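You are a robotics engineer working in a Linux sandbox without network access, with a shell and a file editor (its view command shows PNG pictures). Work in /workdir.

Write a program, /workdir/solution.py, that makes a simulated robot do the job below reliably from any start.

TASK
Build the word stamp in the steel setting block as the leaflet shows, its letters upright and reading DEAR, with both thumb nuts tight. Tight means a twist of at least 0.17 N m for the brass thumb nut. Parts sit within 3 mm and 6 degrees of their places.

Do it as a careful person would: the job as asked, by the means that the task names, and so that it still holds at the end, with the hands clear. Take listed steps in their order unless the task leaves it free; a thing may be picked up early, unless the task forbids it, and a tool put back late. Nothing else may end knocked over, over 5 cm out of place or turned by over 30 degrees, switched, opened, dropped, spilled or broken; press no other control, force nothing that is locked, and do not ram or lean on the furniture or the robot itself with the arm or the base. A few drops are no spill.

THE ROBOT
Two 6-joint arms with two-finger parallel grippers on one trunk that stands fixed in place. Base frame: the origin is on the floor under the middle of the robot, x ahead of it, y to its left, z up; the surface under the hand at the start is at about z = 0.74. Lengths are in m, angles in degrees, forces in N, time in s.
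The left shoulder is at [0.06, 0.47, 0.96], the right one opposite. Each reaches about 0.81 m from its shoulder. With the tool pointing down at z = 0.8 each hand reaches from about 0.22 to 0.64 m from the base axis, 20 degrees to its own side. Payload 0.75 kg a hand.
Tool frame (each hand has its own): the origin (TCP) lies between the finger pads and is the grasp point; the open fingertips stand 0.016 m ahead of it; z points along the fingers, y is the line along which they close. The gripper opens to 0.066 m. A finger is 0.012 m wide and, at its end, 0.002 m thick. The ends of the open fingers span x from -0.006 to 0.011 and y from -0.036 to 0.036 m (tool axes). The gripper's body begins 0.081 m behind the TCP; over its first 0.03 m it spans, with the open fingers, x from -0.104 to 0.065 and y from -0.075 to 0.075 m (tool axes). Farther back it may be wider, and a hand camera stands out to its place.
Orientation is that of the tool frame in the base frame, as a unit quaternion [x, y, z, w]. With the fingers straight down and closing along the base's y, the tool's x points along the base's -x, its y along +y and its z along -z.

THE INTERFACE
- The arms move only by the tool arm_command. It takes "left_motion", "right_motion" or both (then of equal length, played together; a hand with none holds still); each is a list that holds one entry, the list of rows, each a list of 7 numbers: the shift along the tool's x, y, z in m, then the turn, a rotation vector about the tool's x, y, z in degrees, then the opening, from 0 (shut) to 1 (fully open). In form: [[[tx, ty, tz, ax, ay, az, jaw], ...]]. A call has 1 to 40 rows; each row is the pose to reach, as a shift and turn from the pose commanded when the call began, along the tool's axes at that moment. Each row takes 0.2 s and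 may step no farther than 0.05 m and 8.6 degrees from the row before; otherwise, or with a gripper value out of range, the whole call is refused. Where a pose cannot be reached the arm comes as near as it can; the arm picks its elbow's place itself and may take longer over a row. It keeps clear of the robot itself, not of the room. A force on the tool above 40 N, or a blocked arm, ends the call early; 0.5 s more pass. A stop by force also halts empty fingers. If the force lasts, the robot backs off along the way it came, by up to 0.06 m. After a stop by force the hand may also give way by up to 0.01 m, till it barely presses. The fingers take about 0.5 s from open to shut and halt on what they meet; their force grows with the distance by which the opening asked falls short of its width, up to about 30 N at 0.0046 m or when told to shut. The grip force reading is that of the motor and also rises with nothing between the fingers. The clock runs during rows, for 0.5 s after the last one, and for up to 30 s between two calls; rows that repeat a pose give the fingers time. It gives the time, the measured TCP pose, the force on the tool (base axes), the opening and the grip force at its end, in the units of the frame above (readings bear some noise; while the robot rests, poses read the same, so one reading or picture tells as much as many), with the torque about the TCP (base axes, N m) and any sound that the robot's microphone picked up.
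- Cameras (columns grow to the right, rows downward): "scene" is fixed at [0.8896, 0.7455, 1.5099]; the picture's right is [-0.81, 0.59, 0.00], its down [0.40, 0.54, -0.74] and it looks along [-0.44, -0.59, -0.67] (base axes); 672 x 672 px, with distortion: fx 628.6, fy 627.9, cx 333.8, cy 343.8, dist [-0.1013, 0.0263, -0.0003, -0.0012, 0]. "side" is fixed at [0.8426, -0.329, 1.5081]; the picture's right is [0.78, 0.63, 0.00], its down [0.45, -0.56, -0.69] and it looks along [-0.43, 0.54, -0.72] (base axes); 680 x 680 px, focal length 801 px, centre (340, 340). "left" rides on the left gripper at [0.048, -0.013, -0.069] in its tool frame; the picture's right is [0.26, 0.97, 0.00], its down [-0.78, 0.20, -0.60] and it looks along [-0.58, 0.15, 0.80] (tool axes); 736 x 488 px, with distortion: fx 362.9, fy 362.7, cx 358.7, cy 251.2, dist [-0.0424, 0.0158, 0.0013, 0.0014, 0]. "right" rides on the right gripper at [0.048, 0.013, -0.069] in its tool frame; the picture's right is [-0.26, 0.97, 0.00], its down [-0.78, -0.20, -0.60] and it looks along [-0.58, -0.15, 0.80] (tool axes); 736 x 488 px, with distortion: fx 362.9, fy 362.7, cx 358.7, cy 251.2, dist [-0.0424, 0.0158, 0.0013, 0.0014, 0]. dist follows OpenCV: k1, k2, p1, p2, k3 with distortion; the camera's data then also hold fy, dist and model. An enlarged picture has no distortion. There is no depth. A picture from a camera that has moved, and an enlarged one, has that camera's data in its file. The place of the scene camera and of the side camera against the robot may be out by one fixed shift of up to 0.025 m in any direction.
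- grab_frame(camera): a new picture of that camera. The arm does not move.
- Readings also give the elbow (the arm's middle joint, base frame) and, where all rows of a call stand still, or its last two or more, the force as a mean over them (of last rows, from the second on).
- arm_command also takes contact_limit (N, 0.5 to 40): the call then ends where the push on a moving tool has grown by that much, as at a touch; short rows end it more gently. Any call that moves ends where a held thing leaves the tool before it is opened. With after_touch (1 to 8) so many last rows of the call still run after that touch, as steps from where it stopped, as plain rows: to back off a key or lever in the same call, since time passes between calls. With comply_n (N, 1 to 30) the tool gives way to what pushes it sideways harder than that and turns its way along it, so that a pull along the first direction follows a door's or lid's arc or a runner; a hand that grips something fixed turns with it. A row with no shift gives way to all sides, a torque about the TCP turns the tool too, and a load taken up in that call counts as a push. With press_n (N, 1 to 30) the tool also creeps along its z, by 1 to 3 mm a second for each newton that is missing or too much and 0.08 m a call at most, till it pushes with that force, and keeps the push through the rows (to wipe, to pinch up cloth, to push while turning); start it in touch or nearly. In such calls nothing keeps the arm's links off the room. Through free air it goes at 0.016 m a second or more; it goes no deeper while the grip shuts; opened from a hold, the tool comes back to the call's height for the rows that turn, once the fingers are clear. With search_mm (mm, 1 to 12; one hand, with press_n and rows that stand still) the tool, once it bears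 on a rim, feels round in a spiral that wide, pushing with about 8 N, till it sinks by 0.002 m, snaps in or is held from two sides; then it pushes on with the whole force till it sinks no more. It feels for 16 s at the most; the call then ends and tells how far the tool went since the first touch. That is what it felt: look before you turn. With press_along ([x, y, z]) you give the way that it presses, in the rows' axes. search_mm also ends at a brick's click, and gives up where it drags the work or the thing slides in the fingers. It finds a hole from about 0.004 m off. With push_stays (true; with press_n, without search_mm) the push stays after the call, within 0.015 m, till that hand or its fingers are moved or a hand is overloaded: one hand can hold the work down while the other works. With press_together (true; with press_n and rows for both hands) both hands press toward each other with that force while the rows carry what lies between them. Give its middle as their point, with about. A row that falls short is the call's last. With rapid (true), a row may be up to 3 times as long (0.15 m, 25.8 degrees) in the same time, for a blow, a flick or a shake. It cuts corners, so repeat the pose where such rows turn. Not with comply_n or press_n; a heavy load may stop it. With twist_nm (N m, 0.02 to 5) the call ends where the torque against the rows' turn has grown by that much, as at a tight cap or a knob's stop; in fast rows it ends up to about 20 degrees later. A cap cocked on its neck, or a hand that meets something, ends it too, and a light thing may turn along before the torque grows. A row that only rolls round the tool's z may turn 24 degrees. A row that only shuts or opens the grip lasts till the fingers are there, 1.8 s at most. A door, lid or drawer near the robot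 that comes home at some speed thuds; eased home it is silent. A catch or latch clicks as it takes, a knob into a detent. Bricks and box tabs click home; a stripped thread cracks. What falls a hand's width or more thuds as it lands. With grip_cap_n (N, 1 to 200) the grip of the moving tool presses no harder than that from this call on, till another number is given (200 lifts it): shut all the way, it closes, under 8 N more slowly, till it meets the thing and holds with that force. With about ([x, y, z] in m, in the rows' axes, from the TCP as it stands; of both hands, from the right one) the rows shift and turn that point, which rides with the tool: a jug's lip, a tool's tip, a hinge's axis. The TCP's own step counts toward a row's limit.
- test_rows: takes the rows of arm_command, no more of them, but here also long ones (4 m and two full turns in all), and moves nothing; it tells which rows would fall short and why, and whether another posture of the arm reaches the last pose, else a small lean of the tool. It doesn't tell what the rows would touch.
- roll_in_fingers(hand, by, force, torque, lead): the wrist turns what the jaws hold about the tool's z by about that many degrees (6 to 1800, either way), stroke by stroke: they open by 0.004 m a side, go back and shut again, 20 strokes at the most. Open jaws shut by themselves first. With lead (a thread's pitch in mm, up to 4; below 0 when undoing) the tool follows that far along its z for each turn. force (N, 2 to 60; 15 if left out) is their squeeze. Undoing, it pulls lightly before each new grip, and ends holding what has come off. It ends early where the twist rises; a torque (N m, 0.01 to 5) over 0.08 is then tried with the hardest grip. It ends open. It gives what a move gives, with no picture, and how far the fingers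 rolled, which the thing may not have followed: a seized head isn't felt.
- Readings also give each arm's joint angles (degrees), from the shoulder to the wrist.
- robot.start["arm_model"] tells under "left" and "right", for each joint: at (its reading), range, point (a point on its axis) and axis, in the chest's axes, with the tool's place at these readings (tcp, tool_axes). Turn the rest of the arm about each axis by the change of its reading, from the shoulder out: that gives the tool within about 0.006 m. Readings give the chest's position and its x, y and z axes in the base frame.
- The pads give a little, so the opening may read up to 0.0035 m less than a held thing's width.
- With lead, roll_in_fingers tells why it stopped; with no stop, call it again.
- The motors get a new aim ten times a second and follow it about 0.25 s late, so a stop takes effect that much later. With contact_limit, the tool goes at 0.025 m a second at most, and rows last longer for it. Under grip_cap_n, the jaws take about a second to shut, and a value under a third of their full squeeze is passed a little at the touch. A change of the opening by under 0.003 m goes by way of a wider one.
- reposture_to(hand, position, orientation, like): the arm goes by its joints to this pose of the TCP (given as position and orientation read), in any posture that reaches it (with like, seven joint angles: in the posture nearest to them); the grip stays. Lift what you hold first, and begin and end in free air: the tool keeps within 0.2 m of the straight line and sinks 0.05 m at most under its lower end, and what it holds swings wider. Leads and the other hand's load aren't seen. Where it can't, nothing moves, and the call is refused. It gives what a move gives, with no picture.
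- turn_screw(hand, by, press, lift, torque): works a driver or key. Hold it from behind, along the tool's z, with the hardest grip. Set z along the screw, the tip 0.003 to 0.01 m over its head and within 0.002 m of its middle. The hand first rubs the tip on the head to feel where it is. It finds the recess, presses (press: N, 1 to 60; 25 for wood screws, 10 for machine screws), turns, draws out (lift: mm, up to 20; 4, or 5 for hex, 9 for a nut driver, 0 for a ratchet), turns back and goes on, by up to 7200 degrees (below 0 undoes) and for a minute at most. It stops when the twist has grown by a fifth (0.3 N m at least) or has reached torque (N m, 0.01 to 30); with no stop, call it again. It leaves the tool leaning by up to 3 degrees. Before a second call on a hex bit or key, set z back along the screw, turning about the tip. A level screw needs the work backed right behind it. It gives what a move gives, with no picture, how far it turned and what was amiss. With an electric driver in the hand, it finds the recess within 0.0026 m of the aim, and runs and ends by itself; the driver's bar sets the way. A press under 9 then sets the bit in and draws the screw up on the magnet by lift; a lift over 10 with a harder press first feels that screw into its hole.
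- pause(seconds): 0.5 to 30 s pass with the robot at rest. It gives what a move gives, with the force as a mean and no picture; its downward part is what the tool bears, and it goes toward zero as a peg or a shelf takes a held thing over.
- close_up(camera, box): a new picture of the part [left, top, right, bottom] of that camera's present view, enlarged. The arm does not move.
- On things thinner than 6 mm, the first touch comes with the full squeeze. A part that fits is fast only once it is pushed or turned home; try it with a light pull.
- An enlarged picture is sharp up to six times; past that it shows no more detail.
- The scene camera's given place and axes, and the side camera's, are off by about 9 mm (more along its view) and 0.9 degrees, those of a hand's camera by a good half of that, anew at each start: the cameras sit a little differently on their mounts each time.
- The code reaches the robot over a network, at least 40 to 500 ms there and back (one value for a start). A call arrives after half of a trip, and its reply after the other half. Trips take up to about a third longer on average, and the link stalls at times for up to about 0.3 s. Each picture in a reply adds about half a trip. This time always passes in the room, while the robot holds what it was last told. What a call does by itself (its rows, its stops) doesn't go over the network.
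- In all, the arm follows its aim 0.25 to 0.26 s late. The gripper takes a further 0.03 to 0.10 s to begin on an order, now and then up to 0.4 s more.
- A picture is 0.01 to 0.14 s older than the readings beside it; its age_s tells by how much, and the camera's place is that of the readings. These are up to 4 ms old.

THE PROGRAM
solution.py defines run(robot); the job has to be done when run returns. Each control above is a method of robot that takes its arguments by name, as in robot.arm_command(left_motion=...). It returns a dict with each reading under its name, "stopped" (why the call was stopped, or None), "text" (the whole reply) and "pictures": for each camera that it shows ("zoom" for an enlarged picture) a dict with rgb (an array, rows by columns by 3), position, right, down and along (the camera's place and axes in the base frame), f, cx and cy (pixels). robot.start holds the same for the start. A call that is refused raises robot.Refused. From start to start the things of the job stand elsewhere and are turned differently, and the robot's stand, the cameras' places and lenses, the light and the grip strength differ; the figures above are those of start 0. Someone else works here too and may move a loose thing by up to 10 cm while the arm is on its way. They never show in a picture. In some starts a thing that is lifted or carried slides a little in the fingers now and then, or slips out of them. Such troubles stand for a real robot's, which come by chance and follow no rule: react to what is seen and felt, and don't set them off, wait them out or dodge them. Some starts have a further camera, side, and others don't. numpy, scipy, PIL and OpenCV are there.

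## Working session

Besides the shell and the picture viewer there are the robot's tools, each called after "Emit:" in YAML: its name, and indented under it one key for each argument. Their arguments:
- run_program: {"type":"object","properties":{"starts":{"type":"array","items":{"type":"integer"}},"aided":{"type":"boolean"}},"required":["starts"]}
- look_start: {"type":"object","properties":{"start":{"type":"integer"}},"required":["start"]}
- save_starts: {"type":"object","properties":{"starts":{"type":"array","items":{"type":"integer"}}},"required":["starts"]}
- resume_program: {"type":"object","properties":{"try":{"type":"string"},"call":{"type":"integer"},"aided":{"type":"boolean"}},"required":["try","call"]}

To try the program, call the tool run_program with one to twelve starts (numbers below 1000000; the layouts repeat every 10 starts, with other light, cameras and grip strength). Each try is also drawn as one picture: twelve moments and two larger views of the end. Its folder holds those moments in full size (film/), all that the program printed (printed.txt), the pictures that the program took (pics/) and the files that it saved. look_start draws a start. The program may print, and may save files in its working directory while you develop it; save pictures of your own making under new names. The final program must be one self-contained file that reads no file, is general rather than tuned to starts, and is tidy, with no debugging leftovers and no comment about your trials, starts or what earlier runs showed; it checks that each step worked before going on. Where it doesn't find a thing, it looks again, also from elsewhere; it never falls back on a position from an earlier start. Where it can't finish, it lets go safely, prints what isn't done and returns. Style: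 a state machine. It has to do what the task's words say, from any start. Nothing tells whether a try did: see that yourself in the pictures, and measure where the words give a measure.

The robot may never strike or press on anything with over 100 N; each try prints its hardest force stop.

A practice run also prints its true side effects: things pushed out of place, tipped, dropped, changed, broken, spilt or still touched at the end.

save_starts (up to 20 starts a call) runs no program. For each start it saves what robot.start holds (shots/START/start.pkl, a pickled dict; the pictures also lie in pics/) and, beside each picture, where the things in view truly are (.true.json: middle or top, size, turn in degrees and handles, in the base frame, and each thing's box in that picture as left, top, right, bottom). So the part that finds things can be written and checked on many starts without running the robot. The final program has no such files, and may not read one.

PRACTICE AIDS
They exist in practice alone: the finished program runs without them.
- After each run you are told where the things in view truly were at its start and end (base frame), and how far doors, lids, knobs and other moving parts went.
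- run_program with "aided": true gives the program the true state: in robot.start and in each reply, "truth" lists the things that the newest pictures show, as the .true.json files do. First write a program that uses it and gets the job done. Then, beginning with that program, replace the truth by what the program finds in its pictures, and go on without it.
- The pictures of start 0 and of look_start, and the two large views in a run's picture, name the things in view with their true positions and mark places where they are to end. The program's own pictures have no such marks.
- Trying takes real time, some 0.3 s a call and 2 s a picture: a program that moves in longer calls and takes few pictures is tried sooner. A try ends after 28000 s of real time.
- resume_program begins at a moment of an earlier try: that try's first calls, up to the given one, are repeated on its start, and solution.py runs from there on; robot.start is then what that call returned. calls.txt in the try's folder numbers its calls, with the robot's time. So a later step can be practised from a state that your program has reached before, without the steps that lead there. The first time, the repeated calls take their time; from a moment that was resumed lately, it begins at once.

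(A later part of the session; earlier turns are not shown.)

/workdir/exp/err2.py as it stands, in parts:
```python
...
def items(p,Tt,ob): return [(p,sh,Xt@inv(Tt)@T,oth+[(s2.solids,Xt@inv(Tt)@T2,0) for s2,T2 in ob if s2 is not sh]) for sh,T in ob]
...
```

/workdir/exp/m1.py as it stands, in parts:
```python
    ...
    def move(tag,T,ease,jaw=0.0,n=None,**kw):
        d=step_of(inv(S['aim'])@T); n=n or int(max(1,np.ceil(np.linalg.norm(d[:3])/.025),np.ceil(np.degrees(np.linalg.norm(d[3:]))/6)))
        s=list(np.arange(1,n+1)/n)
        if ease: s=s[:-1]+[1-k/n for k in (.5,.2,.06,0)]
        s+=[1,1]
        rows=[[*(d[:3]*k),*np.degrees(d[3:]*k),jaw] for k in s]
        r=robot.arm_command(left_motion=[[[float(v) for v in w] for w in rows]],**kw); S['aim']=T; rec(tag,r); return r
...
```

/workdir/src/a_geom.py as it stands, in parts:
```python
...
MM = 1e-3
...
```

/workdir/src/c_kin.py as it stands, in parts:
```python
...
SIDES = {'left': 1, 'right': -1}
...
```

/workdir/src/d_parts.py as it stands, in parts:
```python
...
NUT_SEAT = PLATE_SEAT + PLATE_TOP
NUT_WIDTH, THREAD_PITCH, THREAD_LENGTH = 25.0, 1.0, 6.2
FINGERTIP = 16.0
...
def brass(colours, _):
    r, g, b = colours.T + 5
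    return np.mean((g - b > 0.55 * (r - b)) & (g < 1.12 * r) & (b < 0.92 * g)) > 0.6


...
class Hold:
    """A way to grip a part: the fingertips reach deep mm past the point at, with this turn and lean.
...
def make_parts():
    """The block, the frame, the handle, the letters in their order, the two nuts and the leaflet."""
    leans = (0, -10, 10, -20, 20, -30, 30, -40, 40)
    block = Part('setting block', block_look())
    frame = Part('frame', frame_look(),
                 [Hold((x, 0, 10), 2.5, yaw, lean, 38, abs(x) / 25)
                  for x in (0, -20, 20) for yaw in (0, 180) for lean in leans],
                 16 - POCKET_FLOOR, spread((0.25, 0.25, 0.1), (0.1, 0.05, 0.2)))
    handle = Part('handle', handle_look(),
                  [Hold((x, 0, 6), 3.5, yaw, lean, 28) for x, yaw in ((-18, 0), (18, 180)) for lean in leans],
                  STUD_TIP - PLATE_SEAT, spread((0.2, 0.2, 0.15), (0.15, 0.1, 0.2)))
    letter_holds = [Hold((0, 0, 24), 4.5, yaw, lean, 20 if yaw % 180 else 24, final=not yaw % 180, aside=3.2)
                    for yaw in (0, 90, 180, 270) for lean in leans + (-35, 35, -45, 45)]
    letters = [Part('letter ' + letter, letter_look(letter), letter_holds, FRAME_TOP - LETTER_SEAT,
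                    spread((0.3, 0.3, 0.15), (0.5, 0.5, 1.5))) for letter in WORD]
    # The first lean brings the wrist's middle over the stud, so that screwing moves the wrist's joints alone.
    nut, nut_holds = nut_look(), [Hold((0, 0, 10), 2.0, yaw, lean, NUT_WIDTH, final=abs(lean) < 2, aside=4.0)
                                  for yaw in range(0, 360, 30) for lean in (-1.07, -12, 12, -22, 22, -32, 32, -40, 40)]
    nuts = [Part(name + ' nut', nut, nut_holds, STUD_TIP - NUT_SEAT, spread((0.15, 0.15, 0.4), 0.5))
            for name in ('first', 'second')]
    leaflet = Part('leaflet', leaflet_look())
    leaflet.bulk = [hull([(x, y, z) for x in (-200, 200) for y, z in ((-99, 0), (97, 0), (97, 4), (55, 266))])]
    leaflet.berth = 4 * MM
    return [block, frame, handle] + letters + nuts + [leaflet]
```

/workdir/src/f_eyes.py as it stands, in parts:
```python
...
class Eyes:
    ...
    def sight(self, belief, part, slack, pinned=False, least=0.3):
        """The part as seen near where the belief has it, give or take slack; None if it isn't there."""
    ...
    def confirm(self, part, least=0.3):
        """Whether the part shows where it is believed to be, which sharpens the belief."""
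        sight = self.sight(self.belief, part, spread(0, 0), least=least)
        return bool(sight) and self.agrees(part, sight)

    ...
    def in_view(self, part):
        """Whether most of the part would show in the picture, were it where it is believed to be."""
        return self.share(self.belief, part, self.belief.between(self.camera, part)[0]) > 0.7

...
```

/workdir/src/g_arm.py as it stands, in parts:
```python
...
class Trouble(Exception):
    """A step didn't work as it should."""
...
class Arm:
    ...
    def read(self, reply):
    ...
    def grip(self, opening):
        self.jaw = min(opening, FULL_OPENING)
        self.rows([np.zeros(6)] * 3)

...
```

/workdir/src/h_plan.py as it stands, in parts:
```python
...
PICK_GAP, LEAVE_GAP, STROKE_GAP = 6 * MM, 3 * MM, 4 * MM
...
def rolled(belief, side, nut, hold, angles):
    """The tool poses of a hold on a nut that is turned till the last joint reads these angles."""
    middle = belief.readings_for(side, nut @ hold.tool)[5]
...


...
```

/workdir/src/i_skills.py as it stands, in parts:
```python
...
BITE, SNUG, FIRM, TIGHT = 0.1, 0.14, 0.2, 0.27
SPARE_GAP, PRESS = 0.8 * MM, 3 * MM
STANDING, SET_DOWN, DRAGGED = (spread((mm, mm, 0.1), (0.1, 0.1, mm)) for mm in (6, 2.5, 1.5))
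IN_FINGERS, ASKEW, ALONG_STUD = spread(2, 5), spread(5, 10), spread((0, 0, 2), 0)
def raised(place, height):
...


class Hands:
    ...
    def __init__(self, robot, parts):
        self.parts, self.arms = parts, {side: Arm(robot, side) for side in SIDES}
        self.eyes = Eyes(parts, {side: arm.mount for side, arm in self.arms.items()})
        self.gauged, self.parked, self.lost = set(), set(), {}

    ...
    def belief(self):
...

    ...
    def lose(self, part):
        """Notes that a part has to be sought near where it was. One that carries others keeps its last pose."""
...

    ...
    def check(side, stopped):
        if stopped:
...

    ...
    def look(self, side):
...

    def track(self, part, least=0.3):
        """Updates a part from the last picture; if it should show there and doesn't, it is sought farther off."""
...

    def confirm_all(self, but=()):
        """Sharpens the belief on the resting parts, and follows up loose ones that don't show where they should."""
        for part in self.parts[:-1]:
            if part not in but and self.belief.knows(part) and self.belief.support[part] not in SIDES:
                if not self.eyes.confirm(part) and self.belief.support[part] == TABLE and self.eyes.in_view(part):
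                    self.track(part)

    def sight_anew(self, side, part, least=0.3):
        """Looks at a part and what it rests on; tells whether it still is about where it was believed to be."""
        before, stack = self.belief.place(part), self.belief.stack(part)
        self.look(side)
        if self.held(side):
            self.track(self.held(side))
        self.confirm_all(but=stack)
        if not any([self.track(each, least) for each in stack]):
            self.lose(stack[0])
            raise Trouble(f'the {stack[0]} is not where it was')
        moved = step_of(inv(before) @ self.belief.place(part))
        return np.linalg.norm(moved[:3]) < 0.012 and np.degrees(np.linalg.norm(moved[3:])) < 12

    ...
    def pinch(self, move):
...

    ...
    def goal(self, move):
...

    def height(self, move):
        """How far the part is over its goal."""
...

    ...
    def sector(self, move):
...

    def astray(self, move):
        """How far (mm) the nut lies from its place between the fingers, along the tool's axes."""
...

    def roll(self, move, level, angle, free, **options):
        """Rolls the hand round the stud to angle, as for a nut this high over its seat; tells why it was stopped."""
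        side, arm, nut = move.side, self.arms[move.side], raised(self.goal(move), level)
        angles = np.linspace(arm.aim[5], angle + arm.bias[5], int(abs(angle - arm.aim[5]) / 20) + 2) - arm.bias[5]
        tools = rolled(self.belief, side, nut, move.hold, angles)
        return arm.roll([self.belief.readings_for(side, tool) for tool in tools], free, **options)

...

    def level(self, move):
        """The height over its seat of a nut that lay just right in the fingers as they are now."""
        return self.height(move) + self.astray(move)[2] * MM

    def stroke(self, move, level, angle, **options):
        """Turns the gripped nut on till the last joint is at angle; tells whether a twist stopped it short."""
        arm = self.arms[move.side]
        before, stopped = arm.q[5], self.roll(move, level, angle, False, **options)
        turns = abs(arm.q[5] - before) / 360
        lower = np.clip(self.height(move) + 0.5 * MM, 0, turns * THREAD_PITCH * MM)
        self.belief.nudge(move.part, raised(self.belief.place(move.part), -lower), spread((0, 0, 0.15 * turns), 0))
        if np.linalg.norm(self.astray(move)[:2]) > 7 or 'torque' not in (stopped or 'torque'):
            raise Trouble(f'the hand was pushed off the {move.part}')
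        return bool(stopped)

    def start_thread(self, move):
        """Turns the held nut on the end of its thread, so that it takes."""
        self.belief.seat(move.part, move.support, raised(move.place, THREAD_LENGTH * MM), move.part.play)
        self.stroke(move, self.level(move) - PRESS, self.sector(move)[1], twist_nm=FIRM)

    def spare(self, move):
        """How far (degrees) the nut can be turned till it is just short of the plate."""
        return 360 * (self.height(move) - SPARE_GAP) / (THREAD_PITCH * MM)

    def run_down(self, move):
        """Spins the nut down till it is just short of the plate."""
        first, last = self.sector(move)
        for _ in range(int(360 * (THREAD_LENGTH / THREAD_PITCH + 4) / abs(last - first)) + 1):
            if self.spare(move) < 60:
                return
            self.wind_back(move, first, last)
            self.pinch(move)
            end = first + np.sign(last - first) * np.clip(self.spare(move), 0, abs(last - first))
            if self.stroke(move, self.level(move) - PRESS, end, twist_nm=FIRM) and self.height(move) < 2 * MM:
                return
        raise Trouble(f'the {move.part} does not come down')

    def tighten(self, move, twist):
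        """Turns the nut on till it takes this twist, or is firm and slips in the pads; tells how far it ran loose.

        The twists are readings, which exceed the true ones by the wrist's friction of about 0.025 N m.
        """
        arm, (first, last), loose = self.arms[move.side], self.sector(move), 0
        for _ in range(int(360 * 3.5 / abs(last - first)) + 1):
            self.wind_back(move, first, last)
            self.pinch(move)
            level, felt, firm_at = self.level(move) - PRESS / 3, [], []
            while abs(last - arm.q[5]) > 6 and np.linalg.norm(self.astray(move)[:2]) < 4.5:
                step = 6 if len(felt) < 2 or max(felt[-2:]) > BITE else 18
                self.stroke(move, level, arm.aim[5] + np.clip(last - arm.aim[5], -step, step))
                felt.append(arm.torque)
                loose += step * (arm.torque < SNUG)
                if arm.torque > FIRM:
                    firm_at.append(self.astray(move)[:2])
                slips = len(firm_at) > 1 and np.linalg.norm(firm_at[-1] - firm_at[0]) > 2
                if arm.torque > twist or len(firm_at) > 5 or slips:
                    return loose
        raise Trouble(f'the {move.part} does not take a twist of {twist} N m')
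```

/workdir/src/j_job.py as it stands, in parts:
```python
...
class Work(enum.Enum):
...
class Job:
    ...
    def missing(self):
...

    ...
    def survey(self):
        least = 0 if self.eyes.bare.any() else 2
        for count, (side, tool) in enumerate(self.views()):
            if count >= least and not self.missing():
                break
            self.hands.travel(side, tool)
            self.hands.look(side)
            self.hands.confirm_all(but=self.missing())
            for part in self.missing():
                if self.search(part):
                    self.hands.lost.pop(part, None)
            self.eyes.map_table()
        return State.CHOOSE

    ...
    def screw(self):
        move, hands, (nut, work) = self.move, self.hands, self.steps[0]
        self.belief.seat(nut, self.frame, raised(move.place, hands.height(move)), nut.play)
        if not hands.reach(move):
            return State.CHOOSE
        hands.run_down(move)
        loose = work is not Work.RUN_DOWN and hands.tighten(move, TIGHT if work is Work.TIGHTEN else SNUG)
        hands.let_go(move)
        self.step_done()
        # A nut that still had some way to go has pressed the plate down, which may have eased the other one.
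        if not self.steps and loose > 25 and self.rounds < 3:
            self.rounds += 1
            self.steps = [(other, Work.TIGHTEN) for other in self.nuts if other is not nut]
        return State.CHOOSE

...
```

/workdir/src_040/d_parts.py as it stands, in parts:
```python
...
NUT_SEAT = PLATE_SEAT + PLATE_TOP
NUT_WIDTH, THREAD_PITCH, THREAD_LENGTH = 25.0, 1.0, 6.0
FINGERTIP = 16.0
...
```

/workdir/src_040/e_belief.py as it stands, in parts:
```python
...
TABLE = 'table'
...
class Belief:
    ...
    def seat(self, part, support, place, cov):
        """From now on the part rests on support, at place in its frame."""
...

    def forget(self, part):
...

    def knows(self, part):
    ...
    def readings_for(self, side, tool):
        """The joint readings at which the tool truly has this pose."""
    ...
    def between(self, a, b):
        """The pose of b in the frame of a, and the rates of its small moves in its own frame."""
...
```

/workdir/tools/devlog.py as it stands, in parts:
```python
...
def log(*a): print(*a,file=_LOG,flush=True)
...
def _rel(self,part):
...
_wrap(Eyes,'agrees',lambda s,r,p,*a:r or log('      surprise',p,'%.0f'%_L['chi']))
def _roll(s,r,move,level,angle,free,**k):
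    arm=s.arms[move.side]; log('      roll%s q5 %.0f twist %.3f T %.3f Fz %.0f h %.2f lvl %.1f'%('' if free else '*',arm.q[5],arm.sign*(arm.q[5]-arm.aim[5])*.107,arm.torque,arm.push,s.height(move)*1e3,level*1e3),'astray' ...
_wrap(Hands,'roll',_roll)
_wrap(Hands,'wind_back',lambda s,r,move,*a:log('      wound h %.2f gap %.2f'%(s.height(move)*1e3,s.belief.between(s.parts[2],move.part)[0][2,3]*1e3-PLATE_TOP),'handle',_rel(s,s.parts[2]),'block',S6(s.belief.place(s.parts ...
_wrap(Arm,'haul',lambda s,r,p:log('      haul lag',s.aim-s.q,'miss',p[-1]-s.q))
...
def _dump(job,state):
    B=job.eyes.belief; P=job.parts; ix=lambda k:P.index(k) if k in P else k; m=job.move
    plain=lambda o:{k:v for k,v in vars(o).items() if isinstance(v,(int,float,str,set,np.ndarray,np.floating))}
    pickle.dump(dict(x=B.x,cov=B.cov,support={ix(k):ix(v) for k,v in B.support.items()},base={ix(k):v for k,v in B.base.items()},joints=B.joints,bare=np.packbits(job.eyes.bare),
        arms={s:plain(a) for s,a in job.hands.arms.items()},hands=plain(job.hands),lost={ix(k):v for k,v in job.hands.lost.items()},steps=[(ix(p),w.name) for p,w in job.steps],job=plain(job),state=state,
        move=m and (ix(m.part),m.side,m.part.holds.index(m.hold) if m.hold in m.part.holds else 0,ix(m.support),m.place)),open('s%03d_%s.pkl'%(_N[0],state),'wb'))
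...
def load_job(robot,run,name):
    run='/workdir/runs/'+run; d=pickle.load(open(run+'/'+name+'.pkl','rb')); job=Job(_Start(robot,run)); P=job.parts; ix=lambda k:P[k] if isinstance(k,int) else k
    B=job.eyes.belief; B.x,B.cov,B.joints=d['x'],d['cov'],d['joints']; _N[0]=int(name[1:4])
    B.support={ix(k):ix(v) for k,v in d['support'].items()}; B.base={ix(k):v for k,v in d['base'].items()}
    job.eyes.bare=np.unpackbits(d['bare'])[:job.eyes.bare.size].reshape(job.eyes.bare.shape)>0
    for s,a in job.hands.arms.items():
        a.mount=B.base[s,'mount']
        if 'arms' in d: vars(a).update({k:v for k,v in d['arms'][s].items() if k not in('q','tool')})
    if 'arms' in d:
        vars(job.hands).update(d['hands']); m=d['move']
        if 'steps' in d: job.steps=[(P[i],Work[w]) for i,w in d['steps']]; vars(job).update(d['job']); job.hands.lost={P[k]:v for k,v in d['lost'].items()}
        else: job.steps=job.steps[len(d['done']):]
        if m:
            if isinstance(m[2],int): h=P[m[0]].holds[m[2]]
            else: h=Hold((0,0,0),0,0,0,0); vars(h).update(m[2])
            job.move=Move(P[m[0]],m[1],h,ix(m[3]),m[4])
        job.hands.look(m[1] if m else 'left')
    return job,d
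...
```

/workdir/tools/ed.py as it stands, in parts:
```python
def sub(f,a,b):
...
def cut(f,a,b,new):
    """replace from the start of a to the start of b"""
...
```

```bash
cd /workdir && cat src/a_geom.py src/c_kin.py
```

```text
import copy
import enum
import itertools

import cv2
import numpy as np
from scipy.spatial import ConvexHull
from scipy.spatial.transform import Rotation

MM = 1e-3
UP = np.array([0.0, 0.0, 1.0])


# ---------------------------------------------------------------- geometry

def pose(rot=None, at=(0, 0, 0)):
    out = np.eye(4)
    if rot is not None:
        out[:3, :3] = rot
    out[:3, 3] = at
    return out


def shift(x=0.0, y=0.0, z=0.0):
    return pose(None, (x, y, z))


def rotation(vector):
    return cv2.Rodrigues(np.asarray(vector, float))[0]


def rotvec(rot):
    return Rotation.from_matrix(rot[:3, :3]).as_rotvec()


def turn(axis, degrees):
    return pose(rotation(np.eye(3)['xyz'.index(axis)] * np.radians(degrees)))


def inv(t):
    return pose(t[:3, :3].T, -t[:3, :3].T @ t[:3, 3])


def apply(t, points):
    return np.asarray(points, float) @ t[:3, :3].T + t[:3, 3]


def unit(v):
    v = np.asarray(v, float)
    return v / np.maximum(np.linalg.norm(v, axis=-1, keepdims=True), 1e-12)


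def wrap(degrees, period=360.0):
    return (degrees + period / 2) % period - period / 2


def yaw_of(t):
    return np.degrees(np.arctan2(t[1, 0] - t[0, 1], t[0, 0] + t[1, 1]))


def angle_between(a, b):
    return np.degrees(np.arccos(np.clip(unit(a) @ unit(b), -1, 1)))


def step_of(t):
    """A pose as six numbers: shift and rotation vector."""
    return np.r_[t[:3, 3], rotvec(t)]


def pose_of(step):
    return pose(rotation(step[3:]), step[:3])


def adjoint(t):
    """Carries a small shift and turn from the frame t into the frame that t is given in."""
    rot = t[:3, :3]
    return np.block([[rot, np.cross(t[:3, 3], rot.T).T], [np.zeros((3, 3)), rot]])


def spread(mm, degrees):
    """The covariance of a pose from its standard errors along and about the three axes."""
    return np.diag(np.r_[np.ones(3) * mm * MM, np.ones(3) * np.radians(degrees)] ** 2)


class Solid:
    """A convex body."""

    BEVELS = unit([d for d in itertools.product((-2, -1, 0, 1, 2), repeat=3) if 2 in np.abs(d)])

    def __init__(self, points):
        self.points = np.asarray(points, float)
        self.low, self.high = self.points.min(axis=0), self.points.max(axis=0)
        self.planes = np.unique(np.round(ConvexHull(self.points).equations, 6), axis=0)
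        self.fence = np.vstack([self.planes, np.c_[self.BEVELS, -(self.points @ self.BEVELS.T).max(axis=0)]])

    def distance(self, points):
        return (points @ self.fence[:, :3].T + self.fence[:, 3]).max(axis=-1)

    def skin(self, spacing):
        """Points all over the surface."""
        points = []
        for a, b, c in self.points[ConvexHull(self.points).simplices]:
            n = int(np.linalg.norm([b - a, c - b, a - c], axis=1).max() / spacing) + 1
            points += [a + ((b - a) * i + (c - a) * j) / n for i in range(n + 1) for j in range(n + 1 - i)]
        points = np.array(points)
        return np.vstack([self.points, points[np.unique(np.round(points / spacing), axis=0, return_index=True)[1]]])

    def hides(self, eye, points, margin):
        """Which of the points lie behind the body, grown by margin, as seen from eye."""
        at_eye = self.planes[:, :3] @ eye + self.planes[:, 3] - margin
        rate = self.planes[:, :3] @ (points - eye).T + 1e-12
        cross = -at_eye[:, None] / rate
        return np.where(rate < 0, cross, 0).max(axis=0) < np.where(rate > 0, np.minimum(cross, 1), 1).min(axis=0)


def hull(points):
    return Solid(np.array(points, float) * MM)


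def box(x0, x1, y0, y1, z0, z1):
    return hull(list(itertools.product((x0, x1), (y0, y1), (z0, z1))))


def drum(x, *rings):
    """An upright round body at x through rings (z, radius)."""
    around = np.linspace(0, 2 * np.pi, 12, endpoint=False)
    return hull([(x + r * np.cos(a), r * np.sin(a), z) for z, r in rings for a in around])


def outline(corners, z):
    """The closed chain of edges through corners (x, y) at height z."""
    points = [(x, y, z) for x, y in corners]
    return [(points[i - 1], points[i]) for i in range(len(points))]


def rectangle(length, width, z, x=0.0):
    return outline([(x + i * length / 2, j * width / 2) for i, j in ((-1, -1), (1, -1), (1, 1), (-1, 1))], z)


def uprights(length, width, z0, z1):
    return [((i * length / 2, j * width / 2, z0), (i * length / 2, j * width / 2, z1))
            for i in (-1, 1) for j in (-1, 1)]


class Shape:
    """What a camera can see of a part, given in mm, with the origin in the middle of its foot.

    lines: straight edges; rings: level circles (x, z, radius); rods: upright round bodies whose
    flanks show (x, radius, z0, z1); balls: (z, radius); solids: convex bodies that hide edges.
    """

    def __init__(self, lines=(), rings=(), rods=(), balls=(), solids=()):
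        self.lines = np.array(lines, float).reshape(-1, 2, 3) * MM
        self.rings, self.rods, self.balls = (np.array(v, float) * MM for v in (rings, rods, balls))
        self.solids = list(solids)

    def pieces(self, eye, length):
        """The edges as seen from eye, cut into pieces of about this length: middles and half spans."""
        lines = list(self.lines)
        for x, radius, z0, z1 in self.rods:
            toward = eye[:2] - (x, 0)
            opening = np.arccos(min(1.0, radius / max(np.linalg.norm(toward), 1e-9)))
            for a in np.arctan2(toward[1], toward[0]) + np.array([opening, -opening]):
                lines.append(np.array([(x + radius * np.cos(a), radius * np.sin(a), z) for z in (z0, z1)]))
        circles = [(np.array([x, 0, z]), radius, np.eye(3)[0], np.eye(3)[1]) for x, z, radius in self.rings]
        for z, radius in self.balls:
            toward = eye - (0, 0, z)
            sine = radius / np.linalg.norm(toward)
            across = unit(np.cross(toward, (0.3, 0.9, 0.1)))
            circles.append(((0, 0, z) + toward * sine ** 2, radius * np.sqrt(1 - sine ** 2),
                            across, np.cross(unit(toward), across)))
        middles, spans = [], []
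        for a, b in lines:
            count = max(1, int(round(np.linalg.norm(b - a) / length)))
            middles.append(a + (b - a) * ((np.arange(count) + 0.5) / count)[:, None])
            spans.append(np.tile((b - a) / count * 0.36, (count, 1)))
        for centre, radius, e1, e2 in circles:
            count = max(10, int(round(2 * np.pi * radius / length)))
            a = np.linspace(0, 2 * np.pi, count, endpoint=False)[:, None]
            middles.append(centre + radius * (np.cos(a) * e1 + np.sin(a) * e2))
            spans.append(radius * min(0.12, 2.2 / count) * (np.cos(a) * e2 - np.sin(a) * e1))
        return np.vstack(middles), np.vstack(spans)


# ---------------------------------------------------------------- kinematics

SIDES = {'left': 1, 'right': -1}
UPPER_ARM, FOREARM, HAND = (0.05967, 0.3), 0.3, 0.1997
STRETCH = np.hypot(*UPPER_ARM) + FOREARM
LIMITS = np.array([(-175, 175), (-104, 70), (2, 178), (-175, 175), (-105, 126), (-175, 175)], float)


def shoulder_of(sign):
    return np.array([0.06, 0.47 * sign, 0.96])


def links(sign, q):
    """The frames of shoulder, elbow, wrist and tool at joint angles q."""
    shoulder = pose(None, shoulder_of(sign)) @ turn('z', -sign * q[0]) @ turn('y', q[1])
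    elbow = shoulder @ shift(UPPER_ARM[0], 0, UPPER_ARM[1]) @ turn('y', q[2] - 90)
    wrist = elbow @ shift(FOREARM) @ turn('x', -sign * q[3]) @ turn('y', q[4])
    return shoulder, elbow, wrist, wrist @ shift(HAND) @ turn('x', -sign * q[5]) @ turn('y', 90)


def tool_at(sign, q):
    return links(sign, q)[3]


def joints_for(sign, tool):
    """The joint angles for a tool pose with the elbow up; a wrist out of reach is drawn in."""
    to_wrist = tool[:3, 3] - HAND * tool[:3, 2] - shoulder_of(sign)
    upper, bend = np.hypot(*UPPER_ARM), np.arctan2(*UPPER_ARM)
    far = min(np.linalg.norm(to_wrist), STRETCH)
    at_shoulder = np.arccos(np.clip((upper ** 2 + far ** 2 - FOREARM ** 2) / (2 * upper * far), -1, 1))
    at_elbow = np.arccos(np.clip((far ** 2 - upper ** 2 - FOREARM ** 2) / (2 * upper * FOREARM), -1, 1))
    q = np.degrees([-sign * np.arctan2(to_wrist[1], to_wrist[0]),
                    np.arctan2(np.hypot(*to_wrist[:2]), to_wrist[2]) - at_shoulder - bend, at_elbow + bend])
    m = inv(turn('z', -sign * q[0]) @ turn('y', q[1] + q[2] - 90)) @ tool @ turn('y', -90)
    return np.r_[q, np.degrees([-sign * np.arctan2(m[1, 0], -m[2, 0]), np.arccos(np.clip(m[0, 0], -1, 1)),
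                                -sign * np.arctan2(m[0, 1], m[0, 2])])]


def jacobian(sign, q):
    """The tool's shift (m) and turn (rad), in base axes, for one radian of each joint."""
    shoulder, elbow, wrist, tool = links(sign, q)
    axes = np.array([-sign * UP, shoulder[:3, 1], elbow[:3, 1],
                     -sign * elbow[:3, 0], wrist[:3, 1], -sign * wrist[:3, 0]])
    points = np.array([f[:3, 3] for f in (shoulder, shoulder, elbow, elbow, wrist, wrist)])
    return np.vstack([np.cross(axes, tool[:3, 3] - points).T, axes.T])


def hanging(at, yaw):
    """The tool pointing down at this place; at yaw 0 its camera looks along the base's x."""
    return pose(None, at) @ turn('z', yaw) @ turn('y', 180)
```

```bash
cd /workdir && rm -rf src_041 && cp -r src src_041 && cat > /tmp/e.py <<'E'
exec(open('tools/ed.py').read())
sub('src/d_parts.py',"Hold((0, 0, 10), 2.0, yaw, lean, NUT_WIDTH","Hold((0, 0, 10), 5.3, yaw, lean, NUT_WIDTH")
sub('src/d_parts.py',"""    return np.mean((g - b > 0.55 * (r - b)) & (g < 1.12 * r) & (b < 0.92 * g)) > 0.6
""","""    inked = np.mean(g < 0.6 * np.percentile(g, 75)) > 0.1 and np.median(b / g) > 0.7
    return not inked and np.mean((g - b > 0.55 * (r - b)) & (g < 1.12 * r) & (b < 0.92 * g)) > 0.6
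""")
sub('src/d_parts.py',"25.0, 1.0, 6.2","25.0, 1.0, 6.0")
f='src/i_skills.py'
sub(f,"SPARE_GAP, PRESS = 0.8 * MM, 3 * MM","FREE_TURNS, SPARE_GAP, PRESS = 5.2, 2.3 * MM, 3 * MM")
sub(f,"self.gauged, self.parked, self.lost = set(), set(), {}","self.gauged, self.parked, self.lost, self.turns = set(), set(), {}, {}")
cut(f,"    def roll(self, move, level, angle, free","    def level(self, move):",'''    def roll(self, move, level, stops, free, **options):
        """Rolls the hand round the stud through these angles of the last joint, as for a nut this high over its seat.

        Tells why it was stopped, if it was.
        """
        side, arm, nut = move.side, self.arms[move.side], raised(self.goal(move), level)
        angles = [arm.aim[5] - arm.bias[5]]
        for stop in stops:
            angles += list(np.linspace(angles[-1], stop, int(abs(stop - angles[-1]) / 20) + 2)[1:])
        tools = rolled(self.belief, side, nut, move.hold, angles)
        return arm.roll([self.belief.readings_for(side, tool) for tool in tools], free, **options)

    def wind_back(self, move, first, last):
        """Opens the fingers a little and brings them round the nut to where a stroke begins."""
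        side, arm, stops, seen = move.side, self.arms[move.side], [first], []
        arm.grip(move.hold.width + 2 * STROKE_GAP)
        for _ in range(6):
            self.check(side, self.roll(move, self.height(move), stops, True))
            if abs(self.astray(move)[2]) < 3.5:
                self.look(side)
                self.confirm_all(but=[move.part])
                seen.append(self.eyes.track(move.part, ALONG_STUD))
                x, y, z = self.astray(move)
                if seen[-1] and -2.2 < x < 3 and abs(y) < 2.5 and -3 < z < 4:
                    return
            stops = [first + np.clip(last - first, -50, 50), first]
        if seen and not any(seen):
            self.lose(move.part)
        raise Trouble(f'the fingers do not come to rest round the {move.part}')

''')
sub(f,"self.roll(move, level, angle, False, **options)\n        turns = abs(arm.q[5] - before) / 360\n",
"self.roll(move, level, [angle], False, **options)\n        turns = abs(arm.q[5] - before) / 360\n        self.turns[move.part] = self.turns.get(move.part, 0.0) + turns\n")
cut(f,"    def start_thread(self, move):","    def tighten(self",'''    def start_thread(self, move):
        """Turns the held nut on the end of its thread, so that it takes."""
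        self.belief.seat(move.part, move.support, raised(move.place, THREAD_LENGTH * MM), move.part.play)
        self.turns[move.part] = 0.0
        self.stroke(move, self.level(move) - PRESS, self.sector(move)[1], twist_nm=SNUG)

    def spare(self, move):
        """How far (degrees) the nut surely turns before it meets the plate, by the count of its turns or by sight."""
        seen = (self.height(move) - SPARE_GAP) / (THREAD_PITCH * MM)
        return 360 * max(FREE_TURNS - self.turns.get(move.part, 0.0), seen)

    def run_down(self, move):
        """Spins the nut down till it is just short of the plate, or till it is stiff in two strokes running."""
        (first, last), stiff = self.sector(move), 0
        for _ in range(int(360 * (THREAD_LENGTH / THREAD_PITCH + 4) / abs(last - first)) + 3):
            if self.spare(move) < 60 or stiff > 1:
                return
            self.wind_back(move, first, last)
            self.pinch(move)
            end = first + np.sign(last - first) * np.clip(self.spare(move), 0, abs(last - first))
            stopped = self.stroke(move, self.level(move) - PRESS, end, twist_nm=SNUG)
            stiff = stiff + 1 if stopped or self.arms[move.side].torque > FIRM else 0
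        raise Trouble(f'the {move.part} does not come down')

''')
cut(f,"    def confirm_all(self","    def sight_anew(",'''    def confirm_all(self, but=()):
        """Sharpens the belief on the resting parts; returns the loose ones that should show but are not to be seen."""
        resting = [part for part in self.parts[:-1]
                   if part not in but and self.belief.knows(part) and self.belief.support[part] not in SIDES]
        return [part for part in resting if not self.eyes.confirm(part) and self.belief.support[part] == TABLE
                and self.eyes.in_view(part) and not self.track(part)]

''')
sub('src/f_eyes.py',"self.belief.between(self.camera, part)[0]) > 0.7","self.belief.between(self.camera, part)[0]) > 0.6")
sub('src/j_job.py',"""            self.hands.confirm_all(but=self.missing())
""","""            for part in self.hands.confirm_all(but=self.missing()):
                if part is not self.block:
                    self.belief.forget(part)
""")
sub('src/j_job.py',"""        loose = work is not Work.RUN_DOWN and hands.tighten(move, TIGHT if work is Work.TIGHTEN else SNUG)
""","""        loose = 0 if work is Work.RUN_DOWN else hands.tighten(move, TIGHT if work is Work.TIGHTEN else SNUG)
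""")
sub('tools/devlog.py',"def _roll(s,r,move,level,angle,free,**k):","def _roll(s,r,move,level,stops,free,**k):")
sub('tools/devlog.py',"log('      wound h %.2f gap %.2f'%(","log('      wound h %.2f turns %.2f gap %.2f'%(")
sub('tools/devlog.py',"s.height(move)*1e3,s.belief.between(s.parts[2],move.part)","s.height(move)*1e3,s.turns.get(move.part,0),s.belief.between(s.parts[2],move.part)")
sub('tools/devlog.py',"'handle',_rel(s,s.parts[2]),'block'","'astray',s.astray(move).round(1),'handle',_rel(s,s.parts[2]),'block'")
sub('tools/devlog.py',"lost={ix(k):v for k,v in job.hands.lost.items()},","lost={ix(k):v for k,v in job.hands.lost.items()},turns={ix(k):v for k,v in job.hands.turns.items()},")
sub('tools/devlog.py',"job.hands.lost={P[k]:v for k,v in d['lost'].items()}","job.hands.lost={P[k]:v for k,v in d['lost'].items()}; job.hands.turns={P[k]:v for k,v in d.get('turns',{}).items()}")
E
python /tmp/e.py; cat tools/ed.py; grep -n "not where it was left" -B14 runs/041_start122/log.txt | cut -c1-170 | head -30; grep -n "setting block is not" -B10 -A25 runs/041_start127/log.txt | cut -c1-170 | head -50
```

```text
def sub(f,a,b):
    f='/workdir/src/'+f if '/' not in f else f
    s=open(f).read(); assert s.count(a)==1,(f,s.count(a),a); open(f,'w').write(s.replace(a,b))
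def cut(f,a,b,new):
    """replace from the start of a to the start of b"""
    f='/workdir/src/'+f if '/' not in f else f
    s=open(f).read(); i=s.index(a); j=s.index(b,i) if b else len(s); open(f,'w').write(s[:i]+new+s[j:])
713-   #300 t650 l arm_ xyz [450.   76.8 795.1] F [-0.56  0.6   8.9 ] w 27.3 g 28 
714-      off handle [ 2.29  1.61 -0.7 ] [-0.47 -0.38 -0.01]
715-      inserted True 0.7
716-   #301 t652 l arm_ xyz [449.8  76.9 795.3] F [ 4.2 -4.1 -1.8] w 27.3 g 28 
717-   #302 t653 l arm_ xyz [449.8  76.8 795.4] F [ 1.21 -0.74 -0.83] w 34.2 g 0 
718-   #303 t656 l arm_ xyz [448.4  77.9 842.9] F [ 0.33 -0.05 -2.81] w 34.2 g 0 
719-   #304 t657 l arm_ xyz [449.9  77.1 847. ] F [ 4.1  -4.22 -1.6 ] w 65.9 g 0 
720-   #305 t658 l repo xyz [449.9  77.1 847.2] F [ 2.3 -0.7  0.3] w 65.9 g 0 
721-== VERIFY handle at 305 cpu 94
722-  look v306 left
723-     sight setting block ok 0.95,0.95/0.85 moved [-0.21 -0.28  0.17 -0.03 -0.09  0.01]
724-      -> setting block on table [452.64  87.82   0.12  -0.18   0.07  86.67] chi 1
725-     sight handle ok 0.68,0.57/0.70 moved [-0.2   0.78  1.25  0.71  0.13  0.28]
726-      surprise handle 26
727:!! TROUBLE the handle is not where it was left
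728:>> verify: the handle is not where it was left
54-   #18 t53 r arm_ xyz [380.5 -20.7 765.3] F [-2.18 -2.61  1.42] w 49.8 g 0 
55-      off right [ 0.85 -1.25 -1.95] [0.27 0.03 0.18]
56-   #19 t55 r arm_ xyz [380.6 -20.6 765.3] F [-2.72 -3.76  4.03] w 37.8 g 27 
57-== INSERT frame at 19 cpu 20
58-   #20 t59 r arm_ xyz [484.8 -10.3 805.5] F [-6.32 -6.08 -0.3 ] w 37.8 g 27 
59-  look v021 right
60-     sight frame ok 0.77,0.77/0.77 moved [-0.1  -0.01  0.44 -0.35 -0.38  0.06]
61-      -> frame on right [ -4.05   0.01  23.86 177.15  -0.15  30.2 ] chi 1
62-     sight setting block NO 1.00,1.00/0.08 moved [-0.61  0.16 -1.25  0.02  0.12  0.62]
63-     find setting block False
64:!! TROUBLE the setting block is not where it was
65:>> insert: the setting block is not where it was
66-== RECOVER frame at 21 cpu 22
67-   #22 t62 r arm_ xyz [482.5 -11.3 846.6] F [ 0.88  0.58 -4.59] w 37.8 g 27 
68-   #23 t63 r repo xyz [482.7 -11.8 846.3] F [ 1.7  1.6 -1. ] w 37.8 g 27 
69-== SURVEY frame at 23 cpu 22
70-   #24 t70 r arm_ xyz [374.1  -3.2 927.1] F [-4.91 -7.58 -2.67] w 37.8 g 27 
71-  look v025 right
72-     sight first nut NO 0.64,0.56/0.82 moved [ 0.29  0.02 -0.01  0.01  0.03 -0.03]
73-     sight first nut NO 0.70,0.60/0.79 moved [ 0.53 -0.09 -0.03 -0.01 -0.04 -0.01]
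74-     find first nut False
75-     find setting block False
76-   #26 t77 r arm_ xyz [ 448.  -107.   923.6] F [ 7.59  7.18 -1.14] w 37.8 g 27 
77-  look v027 right
78-     sight letter R NO 0.02,0.02/1.00 moved [-0.38  0.55 -0.07  0.06  0.   -0.  ]
79-     sight letter R NO 0.04,0.03/1.00 moved [-3.58  0.88  0.08 -0.    0.02  1.23]
80-      surprise letter R 2593
81-     find letter R True 0.81,0.80 table [293.   -47.64  -0.    -0.     0.   -88.75]
82-     find setting block False
83-   #28 t85 r arm_ xyz [ 276.4 -337.7 1073.1] F [ 3.41  1.6  -0.17] w 37.8 g 27 
84-   #29 t91 l arm_ xyz [448.3 104.6 924.7] F [-5.32  4.84 -1.16] w 66.0 g 0 
85-  look v030 left
86-     find setting block True 0.79,0.78 table [486.67  -1.5   -0.    -0.    -0.02  72.7 ]
87-== CHOOSE frame at 30 cpu 29
88-      sits frame False right [ -4.03   0.02  23.87 177.17  -0.15  30.13]
89-  move frame right hold [ -5.74   0.    22.28 180.    20.  ] -> setting block [ 0.  0. 10.  0.  0.  0.]
90-== INSERT frame at 30 cpu 29
```

```bash
cd /workdir; wc -l src/*.py
```

```text
   182 src/a_geom.py
   225 src/b_vision.py
    52 src/c_kin.py
   203 src/d_parts.py
   144 src/e_belief.py
   195 src/f_eyes.py
   182 src/g_arm.py
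   229 src/h_plan.py
   417 src/i_skills.py
   310 src/j_job.py
  2139 total
```

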